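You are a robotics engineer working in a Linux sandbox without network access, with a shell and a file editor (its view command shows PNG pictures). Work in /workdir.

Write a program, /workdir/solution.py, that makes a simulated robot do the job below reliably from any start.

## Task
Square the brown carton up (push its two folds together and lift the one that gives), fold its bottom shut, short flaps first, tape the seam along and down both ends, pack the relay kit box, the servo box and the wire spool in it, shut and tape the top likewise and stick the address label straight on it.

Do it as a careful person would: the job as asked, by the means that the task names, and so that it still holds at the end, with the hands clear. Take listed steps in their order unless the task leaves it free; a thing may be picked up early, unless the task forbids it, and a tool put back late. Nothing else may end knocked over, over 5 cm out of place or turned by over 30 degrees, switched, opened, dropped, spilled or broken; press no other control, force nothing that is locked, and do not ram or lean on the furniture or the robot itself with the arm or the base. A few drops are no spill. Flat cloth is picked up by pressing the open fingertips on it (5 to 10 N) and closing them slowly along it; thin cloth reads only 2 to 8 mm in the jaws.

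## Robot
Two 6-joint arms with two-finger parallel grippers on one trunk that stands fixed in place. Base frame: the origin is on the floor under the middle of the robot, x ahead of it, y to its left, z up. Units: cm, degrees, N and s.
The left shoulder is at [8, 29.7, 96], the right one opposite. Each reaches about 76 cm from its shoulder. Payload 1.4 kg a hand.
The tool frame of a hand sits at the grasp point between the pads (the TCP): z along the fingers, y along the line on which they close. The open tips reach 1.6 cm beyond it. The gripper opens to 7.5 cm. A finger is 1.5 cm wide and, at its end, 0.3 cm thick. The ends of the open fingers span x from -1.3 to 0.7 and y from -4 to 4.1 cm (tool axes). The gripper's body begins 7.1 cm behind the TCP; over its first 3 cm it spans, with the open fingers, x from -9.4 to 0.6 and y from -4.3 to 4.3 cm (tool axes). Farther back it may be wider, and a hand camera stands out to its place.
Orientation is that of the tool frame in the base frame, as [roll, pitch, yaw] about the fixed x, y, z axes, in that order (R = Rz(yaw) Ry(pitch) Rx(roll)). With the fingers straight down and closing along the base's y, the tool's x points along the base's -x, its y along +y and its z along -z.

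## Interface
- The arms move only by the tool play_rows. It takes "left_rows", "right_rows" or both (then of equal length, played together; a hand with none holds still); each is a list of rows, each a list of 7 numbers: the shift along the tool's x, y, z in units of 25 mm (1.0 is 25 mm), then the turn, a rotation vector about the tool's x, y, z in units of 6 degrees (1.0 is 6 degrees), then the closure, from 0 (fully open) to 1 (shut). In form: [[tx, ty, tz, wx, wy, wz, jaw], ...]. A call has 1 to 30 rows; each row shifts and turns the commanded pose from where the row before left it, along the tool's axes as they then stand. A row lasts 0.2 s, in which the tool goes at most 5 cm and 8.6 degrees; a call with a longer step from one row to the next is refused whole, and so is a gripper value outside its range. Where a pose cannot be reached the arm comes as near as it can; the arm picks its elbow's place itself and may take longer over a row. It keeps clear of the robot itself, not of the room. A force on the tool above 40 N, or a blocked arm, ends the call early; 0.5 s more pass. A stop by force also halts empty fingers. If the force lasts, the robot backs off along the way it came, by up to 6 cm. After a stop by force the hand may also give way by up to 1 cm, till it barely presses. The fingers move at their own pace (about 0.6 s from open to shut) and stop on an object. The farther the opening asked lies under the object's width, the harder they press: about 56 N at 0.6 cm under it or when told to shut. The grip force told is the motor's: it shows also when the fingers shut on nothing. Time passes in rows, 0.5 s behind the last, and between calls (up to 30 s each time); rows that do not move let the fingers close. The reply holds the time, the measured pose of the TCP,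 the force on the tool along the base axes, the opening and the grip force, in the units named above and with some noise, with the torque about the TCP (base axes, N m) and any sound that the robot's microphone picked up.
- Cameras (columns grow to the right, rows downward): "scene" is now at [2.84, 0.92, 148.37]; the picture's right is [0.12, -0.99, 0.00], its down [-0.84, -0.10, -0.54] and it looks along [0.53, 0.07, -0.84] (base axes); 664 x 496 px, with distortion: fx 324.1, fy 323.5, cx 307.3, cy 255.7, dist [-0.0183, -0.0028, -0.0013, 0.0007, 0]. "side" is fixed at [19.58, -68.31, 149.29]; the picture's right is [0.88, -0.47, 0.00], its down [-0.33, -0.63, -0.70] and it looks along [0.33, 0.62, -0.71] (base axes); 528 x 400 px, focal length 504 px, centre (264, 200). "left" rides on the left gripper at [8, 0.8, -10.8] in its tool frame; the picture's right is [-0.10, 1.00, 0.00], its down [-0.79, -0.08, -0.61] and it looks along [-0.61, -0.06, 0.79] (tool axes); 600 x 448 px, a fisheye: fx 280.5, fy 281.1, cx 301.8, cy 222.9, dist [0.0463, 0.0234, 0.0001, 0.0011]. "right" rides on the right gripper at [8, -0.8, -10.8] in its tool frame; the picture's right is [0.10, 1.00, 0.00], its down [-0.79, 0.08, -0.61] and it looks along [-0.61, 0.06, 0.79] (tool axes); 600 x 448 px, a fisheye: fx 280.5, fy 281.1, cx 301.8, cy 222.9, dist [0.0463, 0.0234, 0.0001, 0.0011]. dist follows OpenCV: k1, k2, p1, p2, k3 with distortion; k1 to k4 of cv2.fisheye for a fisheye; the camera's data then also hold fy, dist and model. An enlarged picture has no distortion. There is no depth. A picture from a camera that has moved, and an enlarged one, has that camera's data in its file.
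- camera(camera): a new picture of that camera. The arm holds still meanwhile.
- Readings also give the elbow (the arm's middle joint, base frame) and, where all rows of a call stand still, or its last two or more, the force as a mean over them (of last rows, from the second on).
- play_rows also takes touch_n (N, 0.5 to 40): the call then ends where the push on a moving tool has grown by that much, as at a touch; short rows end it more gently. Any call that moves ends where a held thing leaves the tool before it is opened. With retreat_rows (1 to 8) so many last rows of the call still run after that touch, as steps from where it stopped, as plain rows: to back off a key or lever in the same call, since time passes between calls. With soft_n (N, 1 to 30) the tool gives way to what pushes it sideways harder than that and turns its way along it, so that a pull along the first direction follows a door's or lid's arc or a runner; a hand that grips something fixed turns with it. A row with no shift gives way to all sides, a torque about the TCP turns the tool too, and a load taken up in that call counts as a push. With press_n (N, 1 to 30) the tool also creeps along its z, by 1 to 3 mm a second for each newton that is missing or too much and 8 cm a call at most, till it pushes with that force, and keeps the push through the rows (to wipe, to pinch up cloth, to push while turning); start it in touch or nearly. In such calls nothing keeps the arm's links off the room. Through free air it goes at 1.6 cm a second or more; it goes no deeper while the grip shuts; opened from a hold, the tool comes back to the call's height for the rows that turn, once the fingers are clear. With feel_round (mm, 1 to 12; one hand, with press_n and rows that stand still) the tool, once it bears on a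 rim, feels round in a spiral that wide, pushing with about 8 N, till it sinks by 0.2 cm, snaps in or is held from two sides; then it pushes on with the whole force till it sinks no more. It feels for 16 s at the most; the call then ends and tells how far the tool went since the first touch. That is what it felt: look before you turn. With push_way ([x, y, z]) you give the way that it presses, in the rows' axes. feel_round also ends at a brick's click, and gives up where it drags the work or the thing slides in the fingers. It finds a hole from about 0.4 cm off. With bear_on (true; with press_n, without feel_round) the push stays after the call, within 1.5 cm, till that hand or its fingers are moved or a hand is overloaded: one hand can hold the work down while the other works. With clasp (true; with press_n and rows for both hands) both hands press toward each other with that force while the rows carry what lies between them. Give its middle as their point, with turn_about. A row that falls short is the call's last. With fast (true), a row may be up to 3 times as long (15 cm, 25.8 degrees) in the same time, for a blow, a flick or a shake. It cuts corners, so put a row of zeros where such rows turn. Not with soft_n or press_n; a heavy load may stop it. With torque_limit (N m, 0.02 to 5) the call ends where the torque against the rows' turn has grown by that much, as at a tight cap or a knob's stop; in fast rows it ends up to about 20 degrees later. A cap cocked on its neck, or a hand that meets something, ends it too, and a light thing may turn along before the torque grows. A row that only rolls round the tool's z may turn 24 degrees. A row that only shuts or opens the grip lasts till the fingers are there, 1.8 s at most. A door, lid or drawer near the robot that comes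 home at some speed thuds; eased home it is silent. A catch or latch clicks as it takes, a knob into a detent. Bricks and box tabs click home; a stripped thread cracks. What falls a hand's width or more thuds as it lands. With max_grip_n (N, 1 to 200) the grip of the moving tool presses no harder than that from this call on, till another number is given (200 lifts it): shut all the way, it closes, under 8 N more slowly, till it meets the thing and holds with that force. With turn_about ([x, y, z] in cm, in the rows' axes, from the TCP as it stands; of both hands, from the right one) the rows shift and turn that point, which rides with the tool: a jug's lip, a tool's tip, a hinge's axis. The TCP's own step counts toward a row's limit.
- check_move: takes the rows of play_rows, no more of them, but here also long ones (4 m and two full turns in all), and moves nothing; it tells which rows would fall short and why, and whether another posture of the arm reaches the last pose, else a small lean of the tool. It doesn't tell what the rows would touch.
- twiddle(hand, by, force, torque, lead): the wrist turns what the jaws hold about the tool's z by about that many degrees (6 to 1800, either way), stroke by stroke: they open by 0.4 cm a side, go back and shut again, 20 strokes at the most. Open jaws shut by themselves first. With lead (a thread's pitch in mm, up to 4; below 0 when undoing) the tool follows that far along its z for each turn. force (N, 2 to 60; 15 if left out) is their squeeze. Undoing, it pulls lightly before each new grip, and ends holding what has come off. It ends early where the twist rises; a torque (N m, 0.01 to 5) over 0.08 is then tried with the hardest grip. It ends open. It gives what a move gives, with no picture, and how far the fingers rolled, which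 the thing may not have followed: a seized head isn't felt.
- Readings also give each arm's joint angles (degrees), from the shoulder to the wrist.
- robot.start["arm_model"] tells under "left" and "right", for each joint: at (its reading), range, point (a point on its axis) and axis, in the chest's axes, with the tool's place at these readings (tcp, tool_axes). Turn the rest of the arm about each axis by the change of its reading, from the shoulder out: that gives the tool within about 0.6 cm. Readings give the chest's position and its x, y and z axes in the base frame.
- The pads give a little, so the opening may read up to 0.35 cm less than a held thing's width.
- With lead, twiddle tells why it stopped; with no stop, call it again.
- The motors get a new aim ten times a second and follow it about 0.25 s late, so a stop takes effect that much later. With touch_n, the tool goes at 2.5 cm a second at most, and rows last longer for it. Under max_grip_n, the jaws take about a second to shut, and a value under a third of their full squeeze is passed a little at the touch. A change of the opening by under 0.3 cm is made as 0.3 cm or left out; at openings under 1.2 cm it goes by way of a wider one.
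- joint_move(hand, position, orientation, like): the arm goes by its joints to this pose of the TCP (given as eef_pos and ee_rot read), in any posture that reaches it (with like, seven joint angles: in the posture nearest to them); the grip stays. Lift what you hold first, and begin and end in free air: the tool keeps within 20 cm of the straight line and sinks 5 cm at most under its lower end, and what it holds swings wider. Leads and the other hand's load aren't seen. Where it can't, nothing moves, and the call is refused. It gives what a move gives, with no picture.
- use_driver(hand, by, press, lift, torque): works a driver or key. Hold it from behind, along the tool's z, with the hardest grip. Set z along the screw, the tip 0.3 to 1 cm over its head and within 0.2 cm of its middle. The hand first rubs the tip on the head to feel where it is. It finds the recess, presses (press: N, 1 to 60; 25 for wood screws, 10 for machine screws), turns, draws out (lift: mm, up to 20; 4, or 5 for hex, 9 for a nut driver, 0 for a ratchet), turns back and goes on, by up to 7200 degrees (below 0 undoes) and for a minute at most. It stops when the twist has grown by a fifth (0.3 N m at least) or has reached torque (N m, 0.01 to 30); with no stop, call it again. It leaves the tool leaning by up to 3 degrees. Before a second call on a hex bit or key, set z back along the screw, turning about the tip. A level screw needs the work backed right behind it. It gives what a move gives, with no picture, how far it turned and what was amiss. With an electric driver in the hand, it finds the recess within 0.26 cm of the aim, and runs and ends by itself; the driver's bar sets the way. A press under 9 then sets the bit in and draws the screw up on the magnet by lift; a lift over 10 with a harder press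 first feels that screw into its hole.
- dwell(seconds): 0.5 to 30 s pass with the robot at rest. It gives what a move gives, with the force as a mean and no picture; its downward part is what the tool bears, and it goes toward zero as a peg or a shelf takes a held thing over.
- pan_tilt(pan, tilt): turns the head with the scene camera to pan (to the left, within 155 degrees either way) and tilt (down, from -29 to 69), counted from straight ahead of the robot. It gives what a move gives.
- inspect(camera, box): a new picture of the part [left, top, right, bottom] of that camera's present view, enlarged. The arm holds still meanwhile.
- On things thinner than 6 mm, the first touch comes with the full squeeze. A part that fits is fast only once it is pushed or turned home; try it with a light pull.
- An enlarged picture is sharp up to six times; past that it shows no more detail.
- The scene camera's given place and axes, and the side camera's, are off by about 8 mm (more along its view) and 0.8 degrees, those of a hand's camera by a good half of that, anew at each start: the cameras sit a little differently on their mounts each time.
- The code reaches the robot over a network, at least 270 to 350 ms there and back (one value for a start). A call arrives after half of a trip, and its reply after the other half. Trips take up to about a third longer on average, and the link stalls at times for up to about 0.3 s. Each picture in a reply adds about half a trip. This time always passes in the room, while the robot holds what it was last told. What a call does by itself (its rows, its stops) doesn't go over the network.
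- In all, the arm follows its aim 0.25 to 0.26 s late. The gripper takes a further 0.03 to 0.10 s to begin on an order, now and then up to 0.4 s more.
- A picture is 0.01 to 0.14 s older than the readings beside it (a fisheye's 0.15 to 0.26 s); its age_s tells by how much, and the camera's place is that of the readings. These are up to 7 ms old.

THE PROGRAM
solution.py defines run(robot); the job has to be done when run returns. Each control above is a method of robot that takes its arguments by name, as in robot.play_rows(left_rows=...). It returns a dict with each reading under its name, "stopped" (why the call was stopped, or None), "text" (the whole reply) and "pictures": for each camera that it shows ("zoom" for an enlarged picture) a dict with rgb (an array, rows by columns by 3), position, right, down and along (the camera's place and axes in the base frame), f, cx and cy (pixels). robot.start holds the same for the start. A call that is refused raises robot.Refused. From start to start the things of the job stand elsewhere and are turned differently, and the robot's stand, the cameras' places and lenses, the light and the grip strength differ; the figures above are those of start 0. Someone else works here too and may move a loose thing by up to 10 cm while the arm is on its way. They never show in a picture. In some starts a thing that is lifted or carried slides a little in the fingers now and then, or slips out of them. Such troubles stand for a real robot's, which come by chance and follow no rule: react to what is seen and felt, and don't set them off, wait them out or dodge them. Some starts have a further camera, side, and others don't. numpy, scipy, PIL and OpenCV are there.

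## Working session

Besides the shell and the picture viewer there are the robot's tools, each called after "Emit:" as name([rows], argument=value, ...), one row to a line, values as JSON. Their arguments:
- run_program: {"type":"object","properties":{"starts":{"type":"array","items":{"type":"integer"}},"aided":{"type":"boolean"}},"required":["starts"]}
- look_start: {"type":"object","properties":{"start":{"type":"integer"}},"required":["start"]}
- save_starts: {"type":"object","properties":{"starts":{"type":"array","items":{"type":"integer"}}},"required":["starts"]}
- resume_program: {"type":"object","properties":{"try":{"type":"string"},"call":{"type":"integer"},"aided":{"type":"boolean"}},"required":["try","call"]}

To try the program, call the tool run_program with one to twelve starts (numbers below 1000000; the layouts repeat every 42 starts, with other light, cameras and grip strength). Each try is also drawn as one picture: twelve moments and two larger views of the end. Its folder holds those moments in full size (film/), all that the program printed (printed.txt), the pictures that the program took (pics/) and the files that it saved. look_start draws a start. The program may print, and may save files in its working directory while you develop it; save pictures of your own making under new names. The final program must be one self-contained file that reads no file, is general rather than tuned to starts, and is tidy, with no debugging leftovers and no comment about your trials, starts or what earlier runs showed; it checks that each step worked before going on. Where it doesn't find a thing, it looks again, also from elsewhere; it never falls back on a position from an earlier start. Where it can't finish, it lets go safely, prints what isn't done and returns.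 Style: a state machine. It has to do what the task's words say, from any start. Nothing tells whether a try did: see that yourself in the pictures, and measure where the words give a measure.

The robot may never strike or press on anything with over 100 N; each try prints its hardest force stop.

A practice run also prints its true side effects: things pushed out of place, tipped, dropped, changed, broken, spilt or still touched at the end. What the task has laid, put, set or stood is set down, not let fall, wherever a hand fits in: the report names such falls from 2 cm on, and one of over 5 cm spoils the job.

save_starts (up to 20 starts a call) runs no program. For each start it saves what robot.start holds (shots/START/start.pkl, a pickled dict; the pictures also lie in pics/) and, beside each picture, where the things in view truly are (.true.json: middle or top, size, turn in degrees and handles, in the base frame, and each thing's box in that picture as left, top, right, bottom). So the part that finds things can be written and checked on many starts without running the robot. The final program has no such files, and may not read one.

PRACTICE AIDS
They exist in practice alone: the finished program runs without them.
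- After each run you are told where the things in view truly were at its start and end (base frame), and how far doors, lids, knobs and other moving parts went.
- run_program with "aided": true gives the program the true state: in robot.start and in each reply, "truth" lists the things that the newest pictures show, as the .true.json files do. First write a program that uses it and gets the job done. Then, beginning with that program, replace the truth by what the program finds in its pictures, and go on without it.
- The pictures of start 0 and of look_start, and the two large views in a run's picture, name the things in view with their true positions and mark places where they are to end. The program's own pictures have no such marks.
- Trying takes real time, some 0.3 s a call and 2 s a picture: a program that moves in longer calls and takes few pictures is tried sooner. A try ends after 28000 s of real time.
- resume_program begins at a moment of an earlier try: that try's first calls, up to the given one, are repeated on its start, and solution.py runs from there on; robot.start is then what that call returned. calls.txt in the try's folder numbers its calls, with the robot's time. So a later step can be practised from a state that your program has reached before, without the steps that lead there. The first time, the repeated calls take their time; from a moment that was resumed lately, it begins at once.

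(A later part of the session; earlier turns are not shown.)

Emit:
run_program(starts=[17,23,37,40,16,21,25,30,32,33,34,35], aided=true)

```text
start 17: the program ran to its end; ended at 1611 s after 579 calls; force stops 0; side effects: none; picture: runs/072_start17/film.png
truly, at the start (base frame, cm): brown carton middle [39.5, -1.7, 74.2], turned -83.0 degrees; relay kit box middle [47.3, 17.8, 75.5], turned 46.0 degrees; brown carton inside top [35.0, -2.2, 81.8], turned -83.0 degrees; servo box middle [37.9, 36.8, 75.7], turned -101.0 degrees; wire spool middle [54.3, 30.2, 75.6], turned 31.0 degrees; address label middle [58.7, 15.9, 81.5], turned -98.0 degrees; brown carton front bottom flap middle [30.6, -2.7, 74.2], turned to 0.0 degrees (shut 90.0, open 0.0); brown carton left bottom flap middle [30.7, 0.3, 74.8], turned to 0.0 degrees (shut 90.0, open 0.0); brown carton back bottom flap middle [32.4, -17.6, 75.1], turned to 0.0 degrees (shut 90.0, open 0.0); brown carton right bottom flap middle [33.2, -20.6, 74.4], turned to -0.0 degrees (shut 90.0, open 0.0); brown carton left wall middle [39.1, 1.3, 74.8], turned to 2.0 degrees (shut 90.0, open 0.0); brown carton back wall middle [41.2, -16.5, 75.1], turned to 178.0 degrees (shut 90.0, open 0.0); brown carton right wall middle [41.6, -19.6, 74.4], turned to 2.0 degrees (shut 90.0, open 0.0); brown carton left top flap middle [47.5, 2.3, 74.8], turned to 0.0 degrees (shut 90.0, open 0.0); brown carton front top flap middle [48.3, -0.6, 74.2], turned to 0.0 degrees (shut 90.0, open 0.0); brown carton back top flap middle [50.1, -15.5, 75.1], turned to 0.0 degrees (shut 90.0, open 0.0)
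truly, at the end (base frame, cm): brown carton middle [49.2, -5.8, 79.2], turned -42.0 degrees; relay kit box middle [51.0, -13.2, 76.2], turned -44.0 degrees; brown carton inside top [44.1, -11.6, 74.8], turned -42.0 degrees; servo box middle [40.6, -13.6, 76.3], turned -41.0 degrees; wire spool middle [45.1, -7.4, 76.2], turned -84.0 degrees; address label middle [42.8, -13.6, 84.5], turned -132.0 degrees
truly, parts that move: brown carton front bottom flap turns from 90 (shut) to 0 (open) degrees: 0 at the start, 0 to 90.4 on the way, 90 at the end; brown carton left bottom flap turns from 90 (shut) to 0 (open) degrees: 0 at the start, 0 to 149.1 on the way, 89.7 at the end; brown carton back bottom flap turns from 90 (shut) to 0 (open) degrees: 0 at the start, -20.5 to 90.3 on the way, 90 at the end; brown carton right bottom flap turns from 90 (shut) to 0 (open) degrees: -0 at the start, -2.6 to 146.8 on the way, 89.7 at the end; brown carton left wall turns from 90 (shut) to 0 (open) degrees: 2 at the start, 2 to 135 on the way, 87.8 at the end; brown carton back wall turns from 90 (shut) to 0 (open) degrees: 178 at the start, 45 to 178 on the way, 92.2 at the end; brown carton right wall turns from 90 (shut) to 0 (open) degrees: 2 at the start, 2 to 135 on the way, 87.8 at the end; brown carton left top flap turns from 90 (shut) to 0 (open) degrees: 0 at the start, -1.5 to 142.6 on the way, 89.9 at the end
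end None True ['Done: the label is 0 degrees off the seam.']

start 23: the program ran to its end; ended at 926 s after 336 calls; force stops 0; side effects: none; picture: runs/072_start23/film.png
truly, at the start (base frame, cm): brown carton middle [39.5, -8.5, 74.2], turned -90.0 degrees; relay kit box middle [41.6, 21.1, 75.5], turned -92.0 degrees; brown carton inside top [35.0, -8.5, 81.8], turned -90.0 degrees; servo box middle [25.5, 7.0, 75.7], turned 37.0 degrees; wire spool middle [27.4, 26.7, 75.6], turned 25.0 degrees; address label middle [50.5, 12.5, 81.5], turned -90.0 degrees; label feeder middle [53.1, 12.5, 77.7], turned -90.0 degrees; brown carton back bottom flap middle [30.6, -23.5, 75.1], turned to 0.0 degrees (shut 90.0, open 0.0); brown carton front bottom flap middle [30.6, -8.5, 74.2], turned to 0.0 degrees (shut 90.0, open 0.0); brown carton left bottom flap middle [31.0, -5.5, 74.8], turned to 0.0 degrees (shut 90.0, open 0.0); brown carton back wall middle [39.5, -23.5, 75.1], turned to 178.0 degrees (shut 90.0, open 0.0); brown carton left wall middle [39.5, -5.5, 74.8], turned to 2.0 degrees (shut 90.0, open 0.0); brown carton right bottom flap middle [31.0, -26.5, 74.4], turned to -0.0 degrees (shut 90.0, open 0.0); brown carton right wall middle [39.5, -26.5, 74.4], turned to 2.0 degrees (shut 90.0, open 0.0); brown carton back top flap middle [48.4, -23.5, 75.1], turned to 0.0 degrees (shut 90.0, open 0.0); brown carton left top flap middle [48.0, -5.5, 74.8], turned to 0.0 degrees (shut 90.0, open 0.0)
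truly, at the end (base frame, cm): brown carton middle [45.9, -8.7, 86.6], turned -78.0 degrees; relay kit box middle [41.6, 21.1, 75.5], turned -92.0 degrees; brown carton inside top [53.4, -7.0, 91.1], turned -78.0 degrees; servo box middle [23.4, 7.2, 75.7], turned 43.0 degrees; wire spool middle [27.4, 26.7, 75.6], turned 25.0 degrees; address label middle [50.5, 12.5, 81.5], turned -90.0 degrees
truly, parts that move: brown carton back bottom flap turns from 90 (shut) to 0 (open) degrees: 0 at the start, -14.5 to 90.3 on the way, 90 at the end; brown carton front bottom flap turns from 90 (shut) to 0 (open) degrees: 0 at the start, -0.2 to 90.3 on the way, 90.1 at the end; brown carton left bottom flap turns from 90 (shut) to 0 (open) degrees: 0 at the start, -0.6 to 146.2 on the way, 89.8 at the end; brown carton back wall turns from 90 (shut) to 0 (open) degrees: 178 at the start, 45 to 178 on the way, 92 at the end; brown carton left wall turns from 90 (shut) to 0 (open) degrees: 2 at the start, 2 to 135 on the way, 88 at the end; brown carton right bottom flap turns from 90 (shut) to 0 (open) degrees: -0 at the start, -0 to 147.5 on the way, 89.8 at the end; brown carton right wall turns from 90 (shut) to 0 (open) degrees: 2 at the start, 2 to 135 on the way, 88 at the end; brown carton back top flap turns from 90 (shut) to 0 (open) degrees: 0 at the start, -1.2 to 3.8 on the way, 1.2 at the end
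end None True ['stand_up: the flap was missed', 'stand_up: the flap was missed', 'stand_up: the flap was missed', 'stand_up: the flap was missed']

start 37: the program ran to its end; ended at 1761 s after 617 calls; force stops 0; side effects: none; picture: runs/072_start37/film.png
truly, at the start (base frame, cm): relay kit box middle [43.4, 6.6, 75.5], turned -97.0 degrees; brown carton inside top [47.6, -13.1, 81.8], turned -88.0 degrees; servo box middle [42.7, 18.6, 75.7], turned -157.0 degrees; wire spool middle [53.0, 7.8, 75.6], turned 101.0 degrees; address label middle [66.9, 9.7, 81.5], turned -84.0 degrees; brown carton left bottom flap middle [43.5, -10.2, 74.8], turned to 0.0 degrees (shut 90.0, open 0.0); brown carton front bottom flap middle [43.2, -13.2, 74.2], turned to 0.0 degrees (shut 90.0, open 0.0); brown carton back bottom flap middle [43.7, -28.2, 75.1], turned to 0.0 degrees (shut 90.0, open 0.0); brown carton left wall middle [52.0, -9.9, 74.8], turned to 2.0 degrees (shut 90.0, open 0.0); brown carton right bottom flap middle [44.2, -31.2, 74.4], turned to -0.0 degrees (shut 90.0, open 0.0); brown carton back wall middle [52.6, -27.9, 75.1], turned to 178.0 degrees (shut 90.0, open 0.0); brown carton left top flap middle [60.5, -9.6, 74.8], turned to 0.0 degrees (shut 90.0, open 0.0); label feeder middle [69.5, 10.0, 77.7], turned -84.0 degrees; brown carton right wall middle [52.7, -30.9, 74.4], turned to 2.0 degrees (shut 90.0, open 0.0); brown carton front top flap middle [60.9, -12.6, 74.2], turned to 0.0 degrees (shut 90.0, open 0.0)
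truly, at the end (base frame, cm): brown carton middle [48.6, -5.8, 79.2], turned -48.0 degrees; relay kit box middle [49.8, -12.6, 76.2], turned -40.0 degrees; brown carton inside top [42.9, -11.0, 74.8], turned -48.0 degrees; servo box middle [39.4, -13.1, 76.3], turned 131.0 degrees; wire spool middle [44.1, -7.1, 76.2], turned -40.0 degrees; address label middle [41.0, -12.1, 84.6], turned -137.0 degrees
truly, parts that move: brown carton left bottom flap turns from 90 (shut) to 0 (open) degrees: 0 at the start, 0 to 143.4 on the way, 89.7 at the end; brown carton front bottom flap turns from 90 (shut) to 0 (open) degrees: 0 at the start, -4.7 to 90.4 on the way, 90 at the end; brown carton back bottom flap turns from 90 (shut) to 0 (open) degrees: 0 at the start, -14.7 to 90.4 on the way, 90 at the end; brown carton left wall turns from 90 (shut) to 0 (open) degrees: 2 at the start, 2 to 135 on the way, 89 at the end; brown carton right bottom flap turns from 90 (shut) to 0 (open) degrees: -0 at the start, -0 to 151.3 on the way, 89.7 at the end; brown carton back wall turns from 90 (shut) to 0 (open) degrees: 178 at the start, 45 to 178 on the way, 91 at the end; brown carton left top flap turns from 90 (shut) to 0 (open) degrees: 0 at the start, -0.7 to 140.2 on the way, 89.9 at the end; brown carton right wall turns from 90 (shut) to 0 (open) degrees: 2 at the start, 2 to 135 on the way, 89 at the end
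end None True ['Done: the label is 1 degrees off the seam.']

start 40: the program ran to its end; ended at 1884 s after 671 calls; force stops 0; side effects: none; picture: runs/072_start40/film.png
truly, at the start (base frame, cm): brown carton middle [38.7, 2.3, 74.2], turned -97.0 degrees; relay kit box middle [34.1, 21.4, 75.5], turned 162.0 degrees; brown carton inside top [34.3, 2.9, 81.8], turned -97.0 degrees; servo box middle [33.3, 32.9, 75.7], turned -94.0 degrees; wire spool middle [21.5, 30.6, 75.6], turned 92.0 degrees; address label middle [45.4, 28.8, 81.5], turned -101.0 degrees; brown carton left bottom flap middle [30.7, 6.4, 74.8], turned to 0.0 degrees (shut 90.0, open 0.0); brown carton front bottom flap middle [29.9, 3.4, 74.2], turned to 0.0 degrees (shut 90.0, open 0.0); brown carton left wall middle [39.1, 5.3, 74.8], turned to 2.0 degrees (shut 90.0, open 0.0); brown carton back bottom flap middle [28.0, -11.4, 75.1], turned to 0.0 degrees (shut 90.0, open 0.0); label feeder middle [47.9, 28.3, 77.7], turned -101.0 degrees; brown carton right bottom flap middle [28.0, -14.5, 74.4], turned to -0.0 degrees (shut 90.0, open 0.0); brown carton back wall middle [36.8, -12.5, 75.1], turned to 178.0 degrees (shut 90.0, open 0.0); brown carton right wall middle [36.5, -15.5, 74.4], turned to 2.0 degrees (shut 90.0, open 0.0); brown carton left top flap middle [47.5, 4.3, 74.8], turned to 0.0 degrees (shut 90.0, open 0.0); brown carton front top flap middle [47.5, 1.2, 74.2], turned to 0.0 degrees (shut 90.0, open 0.0)
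truly, at the end (base frame, cm): brown carton middle [47.4, -9.7, 79.2], turned -50.0 degrees; relay kit box middle [47.8, -16.7, 76.2], turned 122.0 degrees; brown carton inside top [41.5, -14.6, 74.8], turned -50.0 degrees; servo box middle [37.5, -16.4, 76.3], turned 129.0 degrees; wire spool middle [43.0, -10.8, 76.2], turned 0.0 degrees; address label middle [39.5, -16.4, 84.6], turned -140.0 degrees
truly, parts that move: brown carton left bottom flap turns from 90 (shut) to 0 (open) degrees: 0 at the start, -0.5 to 146.1 on the way, 89.7 at the end; brown carton front bottom flap turns from 90 (shut) to 0 (open) degrees: 0 at the start, 0 to 90.4 on the way, 90 at the end; brown carton left wall turns from 90 (shut) to 0 (open) degrees: 2 at the start, 2 to 133.7 on the way, 88.1 at the end; brown carton back bottom flap turns from 90 (shut) to 0 (open) degrees: 0 at the start, -13.6 to 90.3 on the way, 90 at the end; brown carton right bottom flap turns from 90 (shut) to 0 (open) degrees: -0 at the start, -0.7 to 149.8 on the way, 89.7 at the end; brown carton back wall turns from 90 (shut) to 0 (open) degrees: 178 at the start, 46.3 to 178 on the way, 91.9 at the end; brown carton right wall turns from 90 (shut) to 0 (open) degrees: 2 at the start, 2 to 133.7 on the way, 88.1 at the end; brown carton left top flap turns from 90 (shut) to 0 (open) degrees: 0 at the start, -1.4 to 139.7 on the way, 90 at the end
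end None True ['put: the servo box has slipped from the hand', 'tape: the gun has slipped from the hand', 'Done: the label is 1 degrees off the seam.']

start 16: the program ran to its end; ended at 1612 s after 597 calls; force stops 1, the hardest at 46 N; side effects: none; picture: runs/072_start16/film.png
truly, at the start (base frame, cm): brown carton middle [41.7, -5.6, 74.2], turned -81.0 degrees; relay kit box middle [42.9, 15.4, 75.5], turned 63.0 degrees; brown carton inside top [37.3, -6.3, 81.8], turned -81.0 degrees; servo box middle [54.7, 30.7, 75.7], turned -83.0 degrees; wire spool middle [41.7, 31.1, 75.6], turned 75.0 degrees; address label middle [56.2, 15.6, 81.5], turned -80.0 degrees; brown carton left bottom flap middle [32.9, -4.0, 74.8], turned to 0.0 degrees (shut 90.0, open 0.0); brown carton front bottom flap middle [33.0, -7.0, 74.2], turned to 0.0 degrees (shut 90.0, open 0.0); brown carton left wall middle [41.3, -2.6, 74.8], turned to 2.0 degrees (shut 90.0, open 0.0); brown carton back bottom flap middle [35.3, -21.8, 75.1], turned to 0.0 degrees (shut 90.0, open 0.0); brown carton right bottom flap middle [36.2, -24.7, 74.4], turned to -0.0 degrees (shut 90.0, open 0.0); brown carton back wall middle [44.1, -20.4, 75.1], turned to 178.0 degrees (shut 90.0, open 0.0); brown carton left top flap middle [49.7, -1.3, 74.8], turned to 0.0 degrees (shut 90.0, open 0.0); brown carton front top flap middle [50.5, -4.2, 74.2], turned to 0.0 degrees (shut 90.0, open 0.0); label feeder middle [58.7, 16.1, 77.7], turned -80.0 degrees; brown carton right wall middle [44.6, -23.4, 74.4], turned to 2.0 degrees (shut 90.0, open 0.0)
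truly, at the end (base frame, cm): brown carton middle [49.3, -6.6, 79.2], turned -43.0 degrees; relay kit box middle [51.1, -13.2, 76.2], turned -49.0 degrees; brown carton inside top [44.0, -12.2, 74.8], turned -43.0 degrees; servo box middle [40.4, -14.2, 76.3], turned 137.0 degrees; wire spool middle [45.4, -8.1, 76.2], turned 39.0 degrees; address label middle [45.9, -10.0, 84.5], turned -133.0 degrees
truly, parts that move: brown carton left bottom flap turns from 90 (shut) to 0 (open) degrees: 0 at the start, -0.4 to 148 on the way, 89.7 at the end; brown carton front bottom flap turns from 90 (shut) to 0 (open) degrees: 0 at the start, -0.2 to 90.4 on the way, 90 at the end; brown carton left wall turns from 90 (shut) to 0 (open) degrees: 2 at the start, 2 to 135 on the way, 88.8 at the end; brown carton back bottom flap turns from 90 (shut) to 0 (open) degrees: 0 at the start, -17.3 to 90.4 on the way, 90 at the end; brown carton right bottom flap turns from 90 (shut) to 0 (open) degrees: -0 at the start, -0 to 146.5 on the way, 89.7 at the end; brown carton back wall turns from 90 (shut) to 0 (open) degrees: 178 at the start, 45 to 178 on the way, 91.2 at the end; brown carton left top flap turns from 90 (shut) to 0 (open) degrees: 0 at the start, -1.3 to 141.5 on the way, 90 at the end; brown carton front top flap turns from 90 (shut) to 0 (open) degrees: 0 at the start, -13.2 to 90.3 on the way, 90.3 at the end
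end None True ['Done: the label is 2 degrees off the seam.']

start 21: the program ran to its end; ended at 1264 s after 479 calls; force stops 1, the hardest at 50 N; side effects: none; picture: runs/072_start21/film.png
truly, at the start (base frame, cm): relay kit box middle [47.8, -8.3, 75.5], turned -79.0 degrees; brown carton inside top [32.0, -17.7, 81.8], turned -132.0 degrees; servo box middle [64.2, -5.1, 75.7], turned 149.0 degrees; wire spool middle [56.4, 0.8, 75.6], turned -105.0 degrees; address label middle [60.2, -23.6, 81.5], turned -125.0 degrees; brown carton back wall middle [25.3, -31.9, 75.1], turned to 178.0 degrees (shut 90.0, open 0.0); brown carton back top flap middle [32.0, -37.8, 75.1], turned to 0.0 degrees (shut 90.0, open 0.0); brown carton left bottom flap middle [31.0, -12.8, 74.8], turned to 0.0 degrees (shut 90.0, open 0.0); brown carton front top flap middle [41.9, -26.6, 74.2], turned to 0.0 degrees (shut 90.0, open 0.0); brown carton left wall middle [37.3, -18.4, 74.8], turned to 2.0 degrees (shut 90.0, open 0.0); brown carton left top flap middle [43.7, -24.1, 74.8], turned to 0.0 degrees (shut 90.0, open 0.0); brown carton back bottom flap middle [18.7, -26.0, 75.1], turned to 0.0 degrees (shut 90.0, open 0.0); brown carton front bottom flap middle [28.7, -14.8, 74.2], turned to 0.0 degrees (shut 90.0, open 0.0); label feeder middle [62.3, -25.1, 77.7], turned -125.0 degrees; red tape gun middle [12.0, -59.2, 76.9], turned -33.0 degrees; leaflet middle [47.5, -68.1, 87.3], turned -138.0 degrees
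truly, at the end (base frame, cm): brown carton middle [39.3, -24.1, 86.6], turned -88.0 degrees; relay kit box middle [48.1, -6.7, 75.5], turned -85.0 degrees; brown carton inside top [47.0, -23.8, 91.1], turned -88.0 degrees; servo box middle [64.2, -5.1, 75.7], turned 149.0 degrees; wire spool middle [56.4, 0.8, 75.6], turned -105.0 degrees; address label middle [60.6, -23.7, 81.5], turned -124.0 degrees
truly, parts that move: brown carton back wall turns from 90 (shut) to 0 (open) degrees: 178 at the start, 45.1 to 178 on the way, 92.6 at the end; brown carton back top flap turns from 90 (shut) to 0 (open) degrees: 0 at the start, -1.4 to 3.5 on the way, 0.1 at the end; brown carton left bottom flap turns from 90 (shut) to 0 (open) degrees: 0 at the start, 0 to 145.8 on the way, 89.7 at the end; brown carton front top flap turns from 90 (shut) to 0 (open) degrees: 0 at the start, -3.5 to 3.4 on the way, -0.9 at the end; brown carton left wall turns from 90 (shut) to 0 (open) degrees: 2 at the start, 2 to 134.9 on the way, 87.4 at the end; brown carton left top flap turns from 90 (shut) to 0 (open) degrees: 0 at the start, -5.6 to 0 on the way, -0.9 at the end; brown carton back bottom flap turns from 90 (shut) to 0 (open) degrees: 0 at the start, -31.7 to 90.3 on the way, 89.5 at the end; brown carton front bottom flap turns from 90 (shut) to 0 (open) degrees: 0 at the start, -0.1 to 90.3 on the way, 89.9 at the end
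end None True ['stand_up: the flap was missed', 'stand_up: the flap was missed', 'stand_up: the carton has been moved', 'stand_up: the flap was missed']

start 25: the program ran to its end; ended at 1465 s after 440 calls; force stops 1, the hardest at 40 N; side effects: none; picture: runs/072_start25/film.png
truly, at the start (base frame, cm): brown carton middle [49.5, -3.5, 74.2], turned -90.0 degrees; relay kit box middle [51.0, 13.0, 75.5], turned -76.0 degrees; brown carton inside top [45.0, -3.5, 81.8], turned -90.0 degrees; servo box middle [35.4, 14.6, 75.7], turned -153.0 degrees; wire spool middle [40.2, 26.9, 75.6], turned 135.0 degrees; address label middle [60.5, 17.5, 81.5], turned -90.0 degrees; brown carton front bottom flap middle [40.6, -3.5, 74.2], turned to 0.0 degrees (shut 90.0, open 0.0); brown carton left bottom flap middle [41.0, -0.5, 74.8], turned to 0.0 degrees (shut 90.0, open 0.0); brown carton back bottom flap middle [40.6, -18.5, 75.1], turned to 0.0 degrees (shut 90.0, open 0.0); brown carton right bottom flap middle [41.0, -21.5, 74.4], turned to -0.0 degrees (shut 90.0, open 0.0); brown carton left wall middle [49.5, -0.5, 74.8], turned to 2.0 degrees (shut 90.0, open 0.0); brown carton back wall middle [49.5, -18.5, 75.1], turned to 178.0 degrees (shut 90.0, open 0.0); brown carton right wall middle [49.5, -21.5, 74.4], turned to 2.0 degrees (shut 90.0, open 0.0); brown carton left top flap middle [58.0, -0.5, 74.8], turned to 0.0 degrees (shut 90.0, open 0.0); brown carton front top flap middle [58.4, -3.5, 74.2], turned to 0.0 degrees (shut 90.0, open 0.0); brown carton back top flap middle [58.4, -18.5, 75.1], turned to 0.0 degrees (shut 90.0, open 0.0)
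truly, at the end (base frame, cm): brown carton middle [47.1, -10.7, 79.2], turned -132.0 degrees; relay kit box middle [51.2, 14.6, 75.5], turned -82.0 degrees; brown carton inside top [41.3, -5.6, 74.8], turned -132.0 degrees; servo box middle [35.4, 14.6, 75.7], turned -153.0 degrees; wire spool middle [40.2, 26.9, 75.6], turned 135.0 degrees; address label middle [60.5, 17.5, 81.5], turned -90.0 degrees
truly, parts that move: brown carton front bottom flap turns from 90 (shut) to 0 (open) degrees: 0 at the start, -1.4 to 90.4 on the way, 90 at the end; brown carton left bottom flap turns from 90 (shut) to 0 (open) degrees: 0 at the start, -0.6 to 150.1 on the way, 89.7 at the end; brown carton back bottom flap turns from 90 (shut) to 0 (open) degrees: 0 at the start, -21 to 90.4 on the way, 89.9 at the end; brown carton right bottom flap turns from 90 (shut) to 0 (open) degrees: -0 at the start, -0.4 to 151.7 on the way, 89.7 at the end; brown carton left wall turns from 90 (shut) to 0 (open) degrees: 2 at the start, 2 to 135 on the way, 87.8 at the end; brown carton back wall turns from 90 (shut) to 0 (open) degrees: 178 at the start, 45 to 178 on the way, 92.2 at the end; brown carton right wall turns from 90 (shut) to 0 (open) degrees: 2 at the start, 2 to 135 on the way, 87.8 at the end; brown carton left top flap turns from 90 (shut) to 0 (open) degrees: 0 at the start, -1.3 to 0 on the way, -0.9 at the end
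end None True ['tape: the gun has slipped from the hand', 'shift: there is no room to work on the carton', 'shift: there is no room to work on the carton', 'shift: there is no room to work on the carton']

start 30: the program ran to its end; ended at 1633 s after 599 calls; force stops 0; side effects: none; picture: runs/072_start30/film.png
truly, at the start (base frame, cm): brown carton middle [48.8, -8.9, 74.2], turned -97.0 degrees; relay kit box middle [30.7, 24.6, 75.5], turned 87.0 degrees; brown carton inside top [44.4, -8.3, 81.8], turned -97.0 degrees; servo box middle [39.5, 6.4, 75.7], turned -3.0 degrees; wire spool middle [45.4, 26.1, 75.6], turned 29.0 degrees; address label middle [55.5, 12.5, 81.5], turned -90.0 degrees; brown carton front bottom flap middle [40.0, -7.8, 74.2], turned to 0.0 degrees (shut 90.0, open 0.0); brown carton left bottom flap middle [40.8, -4.8, 74.8], turned to 0.0 degrees (shut 90.0, open 0.0); brown carton back bottom flap middle [38.1, -22.6, 75.1], turned to 0.0 degrees (shut 90.0, open 0.0); brown carton right bottom flap middle [38.1, -25.7, 74.4], turned to -0.0 degrees (shut 90.0, open 0.0); brown carton left wall middle [49.2, -5.9, 74.8], turned to 2.0 degrees (shut 90.0, open 0.0); brown carton back wall middle [46.9, -23.8, 75.1], turned to 178.0 degrees (shut 90.0, open 0.0); label feeder middle [58.1, 12.5, 77.7], turned -90.0 degrees; brown carton right wall middle [46.5, -26.8, 74.4], turned to 2.0 degrees (shut 90.0, open 0.0); brown carton left top flap middle [57.6, -7.0, 74.8], turned to 0.0 degrees (shut 90.0, open 0.0); brown carton front top flap middle [57.6, -10.0, 74.2], turned to 0.0 degrees (shut 90.0, open 0.0)
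truly, at the end (base frame, cm): brown carton middle [50.3, -5.2, 79.2], turned -38.0 degrees; relay kit box middle [43.8, -4.9, 76.2], turned 138.0 degrees; brown carton inside top [45.6, -11.2, 74.8], turned -38.0 degrees; servo box middle [42.4, -13.7, 76.3], turned -43.0 degrees; wire spool middle [49.6, -9.4, 76.2], turned 151.0 degrees; address label middle [47.1, -9.1, 84.5], turned -127.0 degrees
truly, parts that move: brown carton front bottom flap turns from 90 (shut) to 0 (open) degrees: 0 at the start, -1.1 to 90.4 on the way, 90 at the end; brown carton left bottom flap turns from 90 (shut) to 0 (open) degrees: 0 at the start, 0 to 147.8 on the way, 89.7 at the end; brown carton back bottom flap turns from 90 (shut) to 0 (open) degrees: 0 at the start, -16.6 to 90.3 on the way, 90 at the end; brown carton right bottom flap turns from 90 (shut) to 0 (open) degrees: -0 at the start, -0.1 to 149.2 on the way, 89.7 at the end; brown carton left wall turns from 90 (shut) to 0 (open) degrees: 2 at the start, 2 to 135 on the way, 88.3 at the end; brown carton back wall turns from 90 (shut) to 0 (open) degrees: 178 at the start, 45 to 178 on the way, 91.7 at the end; brown carton right wall turns from 90 (shut) to 0 (open) degrees: 2 at the start, 2 to 135 on the way, 88.3 at the end; brown carton left top flap turns from 90 (shut) to 0 (open) degrees: 0 at the start, -0.4 to 143.5 on the way, 90 at the end
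end None True ['Done: the label is 0 degrees off the seam.']

start 32: the program ran to its end; ended at 1567 s after 584 calls; force stops 3, the hardest at 56 N; side effects: none; picture: runs/072_start32/film.png
truly, at the start (base frame, cm): brown carton middle [40.5, -2.3, 74.2], turned -82.0 degrees; relay kit box middle [42.0, 28.3, 75.5], turned 84.0 degrees; brown carton inside top [36.1, -2.9, 81.8], turned -82.0 degrees; servo box middle [40.0, 15.7, 75.7], turned -109.0 degrees; wire spool middle [50.9, 27.4, 75.6], turned -2.0 degrees; address label middle [63.3, 26.4, 81.5], turned -73.0 degrees; brown carton left bottom flap middle [31.7, -0.5, 74.8], turned to 0.0 degrees (shut 90.0, open 0.0); brown carton front bottom flap middle [31.7, -3.5, 74.2], turned to 0.0 degrees (shut 90.0, open 0.0); brown carton left wall middle [40.1, 0.7, 74.8], turned to 2.0 degrees (shut 90.0, open 0.0); brown carton back bottom flap middle [33.8, -18.4, 75.1], turned to 0.0 degrees (shut 90.0, open 0.0); brown carton right bottom flap middle [34.6, -21.3, 74.4], turned to -0.0 degrees (shut 90.0, open 0.0); brown carton back wall middle [42.6, -17.1, 75.1], turned to 178.0 degrees (shut 90.0, open 0.0); brown carton right wall middle [43.0, -20.1, 74.4], turned to 2.0 degrees (shut 90.0, open 0.0); brown carton left top flap middle [48.5, 1.9, 74.8], turned to 0.0 degrees (shut 90.0, open 0.0); brown carton front top flap middle [49.3, -1.0, 74.2], turned to 0.0 degrees (shut 90.0, open 0.0); brown carton back top flap middle [51.4, -15.9, 75.1], turned to 0.0 degrees (shut 90.0, open 0.0)
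truly, at the end (base frame, cm): brown carton middle [49.5, -7.7, 79.2], turned -45.0 degrees; relay kit box middle [43.0, -6.9, 76.2], turned 135.0 degrees; brown carton inside top [44.1, -13.1, 74.8], turned -45.0 degrees; servo box middle [41.0, -14.9, 76.3], turned 134.0 degrees; wire spool middle [49.3, -12.8, 76.3], turned -125.0 degrees; address label middle [46.3, -10.9, 84.5], turned -135.0 degrees
truly, parts that move: brown carton left bottom flap turns from 90 (shut) to 0 (open) degrees: 0 at the start, 0 to 149 on the way, 89.7 at the end; brown carton front bottom flap turns from 90 (shut) to 0 (open) degrees: 0 at the start, -1.2 to 90.4 on the way, 90 at the end; brown carton left wall turns from 90 (shut) to 0 (open) degrees: 2 at the start, 2 to 135 on the way, 89.4 at the end; brown carton back bottom flap turns from 90 (shut) to 0 (open) degrees: 0 at the start, -15 to 90.4 on the way, 90 at the end; brown carton right bottom flap turns from 90 (shut) to 0 (open) degrees: -0 at the start, -0 to 144.8 on the way, 89.7 at the end; brown carton back wall turns from 90 (shut) to 0 (open) degrees: 178 at the start, 45 to 178 on the way, 90.6 at the end; brown carton right wall turns from 90 (shut) to 0 (open) degrees: 2 at the start, 2 to 135 on the way, 89.4 at the end; brown carton left top flap turns from 90 (shut) to 0 (open) degrees: 0 at the start, -0.8 to 143.5 on the way, 90 at the end
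end None True ['Done: the label is 1 degrees off the seam.']

start 33: the program ran to its end; ended at 1700 s after 625 calls; force stops 1, the hardest at 40 N; side effects: none; picture: runs/072_start33/film.png
truly, at the start (base frame, cm): brown carton middle [47.8, -9.9, 74.2], turned -102.0 degrees; relay kit box middle [38.0, 24.9, 75.5], turned 126.0 degrees; brown carton inside top [43.4, -9.0, 81.8], turned -102.0 degrees; servo box middle [46.8, 11.5, 75.7], turned 134.0 degrees; wire spool middle [34.8, 11.2, 75.6], turned 5.0 degrees; address label middle [60.0, 12.4, 81.5], turned -102.0 degrees; brown carton front bottom flap middle [39.1, -8.1, 74.2], turned to 0.0 degrees (shut 90.0, open 0.0); brown carton left bottom flap middle [40.0, -5.2, 74.8], turned to 0.0 degrees (shut 90.0, open 0.0); brown carton back bottom flap middle [36.0, -22.8, 75.1], turned to 0.0 degrees (shut 90.0, open 0.0); brown carton right bottom flap middle [35.8, -25.8, 74.4], turned to -0.0 degrees (shut 90.0, open 0.0); brown carton left wall middle [48.4, -6.9, 74.8], turned to 2.0 degrees (shut 90.0, open 0.0); brown carton back wall middle [44.7, -24.6, 75.1], turned to 178.0 degrees (shut 90.0, open 0.0); label feeder middle [62.5, 11.9, 77.7], turned -102.0 degrees; brown carton right wall middle [44.1, -27.5, 74.4], turned to 2.0 degrees (shut 90.0, open 0.0); brown carton left top flap middle [56.7, -8.7, 74.8], turned to 0.0 degrees (shut 90.0, open 0.0); brown carton front top flap middle [56.5, -11.7, 74.2], turned to 0.0 degrees (shut 90.0, open 0.0)
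truly, at the end (base frame, cm): brown carton middle [49.5, -6.9, 79.2], turned -46.0 degrees; relay kit box middle [50.5, -14.1, 76.2], turned -53.0 degrees; brown carton inside top [44.0, -12.3, 74.8], turned -46.0 degrees; servo box middle [40.5, -14.0, 76.3], turned 135.0 degrees; wire spool middle [45.1, -8.0, 76.2], turned -67.0 degrees; address label middle [45.6, -10.2, 84.5], turned -134.0 degrees
truly, parts that move: brown carton front bottom flap turns from 90 (shut) to 0 (open) degrees: 0 at the start, -6.5 to 90.4 on the way, 90 at the end; brown carton left bottom flap turns from 90 (shut) to 0 (open) degrees: 0 at the start, 0 to 147.8 on the way, 89.7 at the end; brown carton back bottom flap turns from 90 (shut) to 0 (open) degrees: 0 at the start, -13.3 to 90.4 on the way, 90 at the end; brown carton right bottom flap turns from 90 (shut) to 0 (open) degrees: -0 at the start, -0 to 152.1 on the way, 89.7 at the end; brown carton left wall turns from 90 (shut) to 0 (open) degrees: 2 at the start, 2 to 135 on the way, 88.3 at the end; brown carton back wall turns from 90 (shut) to 0 (open) degrees: 178 at the start, 45 to 178 on the way, 91.7 at the end; brown carton right wall turns from 90 (shut) to 0 (open) degrees: 2 at the start, 2 to 135 on the way, 88.3 at the end; brown carton left top flap turns from 90 (shut) to 0 (open) degrees: 0 at the start, -0.3 to 145.4 on the way, 90 at the end
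end None True ['Done: the label is 2 degrees off the seam.']

start 34: the program ran to its end; ended at 1032 s after 360 calls; force stops 0; side effects: none; picture: runs/072_start34/film.png
truly, at the start (base frame, cm): relay kit box middle [50.8, 13.6, 75.5], turned 5.0 degrees; brown carton inside top [47.7, -7.5, 81.8], turned -111.0 degrees; servo box middle [34.7, 10.8, 75.7], turned 136.0 degrees; wire spool middle [58.7, 24.5, 75.6], turned -70.0 degrees; address label middle [60.5, 12.5, 81.5], turned -90.0 degrees; brown carton back bottom flap middle [38.3, -19.9, 75.1], turned to 0.0 degrees (shut 90.0, open 0.0); brown carton front bottom flap middle [43.6, -5.9, 74.2], turned to 0.0 degrees (shut 90.0, open 0.0); brown carton right bottom flap middle [37.6, -22.9, 74.4], turned to -0.0 degrees (shut 90.0, open 0.0); brown carton left bottom flap middle [45.0, -3.2, 74.8], turned to 0.0 degrees (shut 90.0, open 0.0); brown carton back wall middle [46.6, -23.1, 75.1], turned to 178.0 degrees (shut 90.0, open 0.0); brown carton right wall middle [45.6, -25.9, 74.4], turned to 2.0 degrees (shut 90.0, open 0.0); brown carton left wall middle [53.0, -6.2, 74.8], turned to 2.0 degrees (shut 90.0, open 0.0); label feeder middle [63.1, 12.5, 77.7], turned -90.0 degrees; brown carton back top flap middle [54.9, -26.2, 75.1], turned to 0.0 degrees (shut 90.0, open 0.0); brown carton right top flap middle [53.5, -28.9, 74.4], turned to -0.0 degrees (shut 90.0, open 0.0); brown carton front top flap middle [60.2, -12.2, 74.2], turned to 0.0 degrees (shut 90.0, open 0.0)
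truly, at the end (base frame, cm): brown carton middle [54.4, -10.7, 86.6], turned -81.0 degrees; relay kit box middle [50.8, 13.6, 75.5], turned 5.0 degrees; brown carton inside top [62.0, -9.4, 91.1], turned -81.0 degrees; servo box middle [34.7, 10.8, 75.7], turned 136.0 degrees; wire spool middle [58.7, 24.5, 75.6], turned -70.0 degrees; address label middle [60.5, 12.5, 81.5], turned -90.0 degrees
truly, parts that move: brown carton back bottom flap turns from 90 (shut) to 0 (open) degrees: 0 at the start, -17.8 to 90.3 on the way, 89.9 at the end; brown carton front bottom flap turns from 90 (shut) to 0 (open) degrees: 0 at the start, -8.5 to 90.4 on the way, 90.1 at the end; brown carton right bottom flap turns from 90 (shut) to 0 (open) degrees: -0 at the start, -0.6 to 150.5 on the way, 89.8 at the end; brown carton left bottom flap turns from 90 (shut) to 0 (open) degrees: 0 at the start, 0 to 150.1 on the way, 90.2 at the end; brown carton back wall turns from 90 (shut) to 0 (open) degrees: 178 at the start, 45 to 178 on the way, 92.3 at the end; brown carton right wall turns from 90 (shut) to 0 (open) degrees: 2 at the start, 2 to 135 on the way, 87.7 at the end; brown carton left wall turns from 90 (shut) to 0 (open) degrees: 2 at the start, 2 to 135 on the way, 87.7 at the end; brown carton back top flap turns from 90 (shut) to 0 (open) degrees: 0 at the start, -1 to 4.6 on the way, 0.9 at the end
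end None True ['stand_up: the flap was missed', 'stand_up: the flap was missed', 'stand_up: the flap was missed', 'stand_up: the flap was missed']

start 35: the program ran to its end; ended at 1729 s after 626 calls; force stops 0; side effects: none; picture: runs/072_start35/film.png
truly, at the start (base frame, cm): brown carton middle [38.6, -9.0, 74.2], turned -89.0 degrees; relay kit box middle [46.1, 8.7, 75.5], turned -103.0 degrees; brown carton inside top [34.1, -9.1, 81.8], turned -89.0 degrees; servo box middle [33.3, 10.3, 75.7], turned 167.0 degrees; wire spool middle [35.7, 20.6, 75.6], turned -122.0 degrees; address label middle [59.9, 15.4, 81.5], turned -125.0 degrees; brown carton front bottom flap middle [29.7, -9.1, 74.2], turned to 0.0 degrees (shut 90.0, open 0.0); brown carton left bottom flap middle [30.0, -6.1, 74.8], turned to 0.0 degrees (shut 90.0, open 0.0); brown carton left wall middle [38.5, -6.0, 74.8], turned to 2.0 degrees (shut 90.0, open 0.0); brown carton back bottom flap middle [29.9, -24.1, 75.1], turned to 0.0 degrees (shut 90.0, open 0.0); brown carton back wall middle [38.8, -24.0, 75.1], turned to 178.0 degrees (shut 90.0, open 0.0); brown carton right bottom flap middle [30.3, -27.1, 74.4], turned to -0.0 degrees (shut 90.0, open 0.0); brown carton right wall middle [38.8, -27.0, 74.4], turned to 2.0 degrees (shut 90.0, open 0.0); brown carton left top flap middle [47.0, -5.9, 74.8], turned to 0.0 degrees (shut 90.0, open 0.0); brown carton front top flap middle [47.4, -8.9, 74.2], turned to 0.0 degrees (shut 90.0, open 0.0); brown carton back top flap middle [47.7, -23.8, 75.1], turned to 0.0 degrees (shut 90.0, open 0.0)
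truly, at the end (base frame, cm): brown carton middle [50.4, -6.4, 79.2], turned -41.0 degrees; relay kit box middle [52.5, -13.5, 76.2], turned -41.0 degrees; brown carton inside top [45.4, -12.2, 74.8], turned -41.0 degrees; servo box middle [41.8, -13.9, 76.3], turned 137.0 degrees; wire spool middle [46.5, -8.0, 76.2], turned -163.0 degrees; address label middle [46.8, -10.4, 84.5], turned -132.0 degrees
truly, parts that move: brown carton front bottom flap turns from 90 (shut) to 0 (open) degrees: 0 at the start, -6.2 to 90.3 on the way, 90 at the end; brown carton left bottom flap turns from 90 (shut) to 0 (open) degrees: 0 at the start, -0.4 to 145.2 on the way, 89.7 at the end; brown carton left wall turns from 90 (shut) to 0 (open) degrees: 2 at the start, 2 to 135 on the way, 88.8 at the end; brown carton back bottom flap turns from 90 (shut) to 0 (open) degrees: 0 at the start, -16.5 to 90.3 on the way, 90 at the end; brown carton back wall turns from 90 (shut) to 0 (open) degrees: 178 at the start, 45 to 178 on the way, 91.2 at the end; brown carton right bottom flap turns from 90 (shut) to 0 (open) degrees: -0 at the start, -0 to 147.6 on the way, 89.7 at the end; brown carton right wall turns from 90 (shut) to 0 (open) degrees: 2 at the start, 2 to 135 on the way, 88.8 at the end; brown carton left top flap turns from 90 (shut) to 0 (open) degrees: 0 at the start, -0.9 to 142.5 on the way, 90 at the end
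end None True ['park_gun: the gun is not where it was', 'Done: the label is 0 degrees off the seam.']
```

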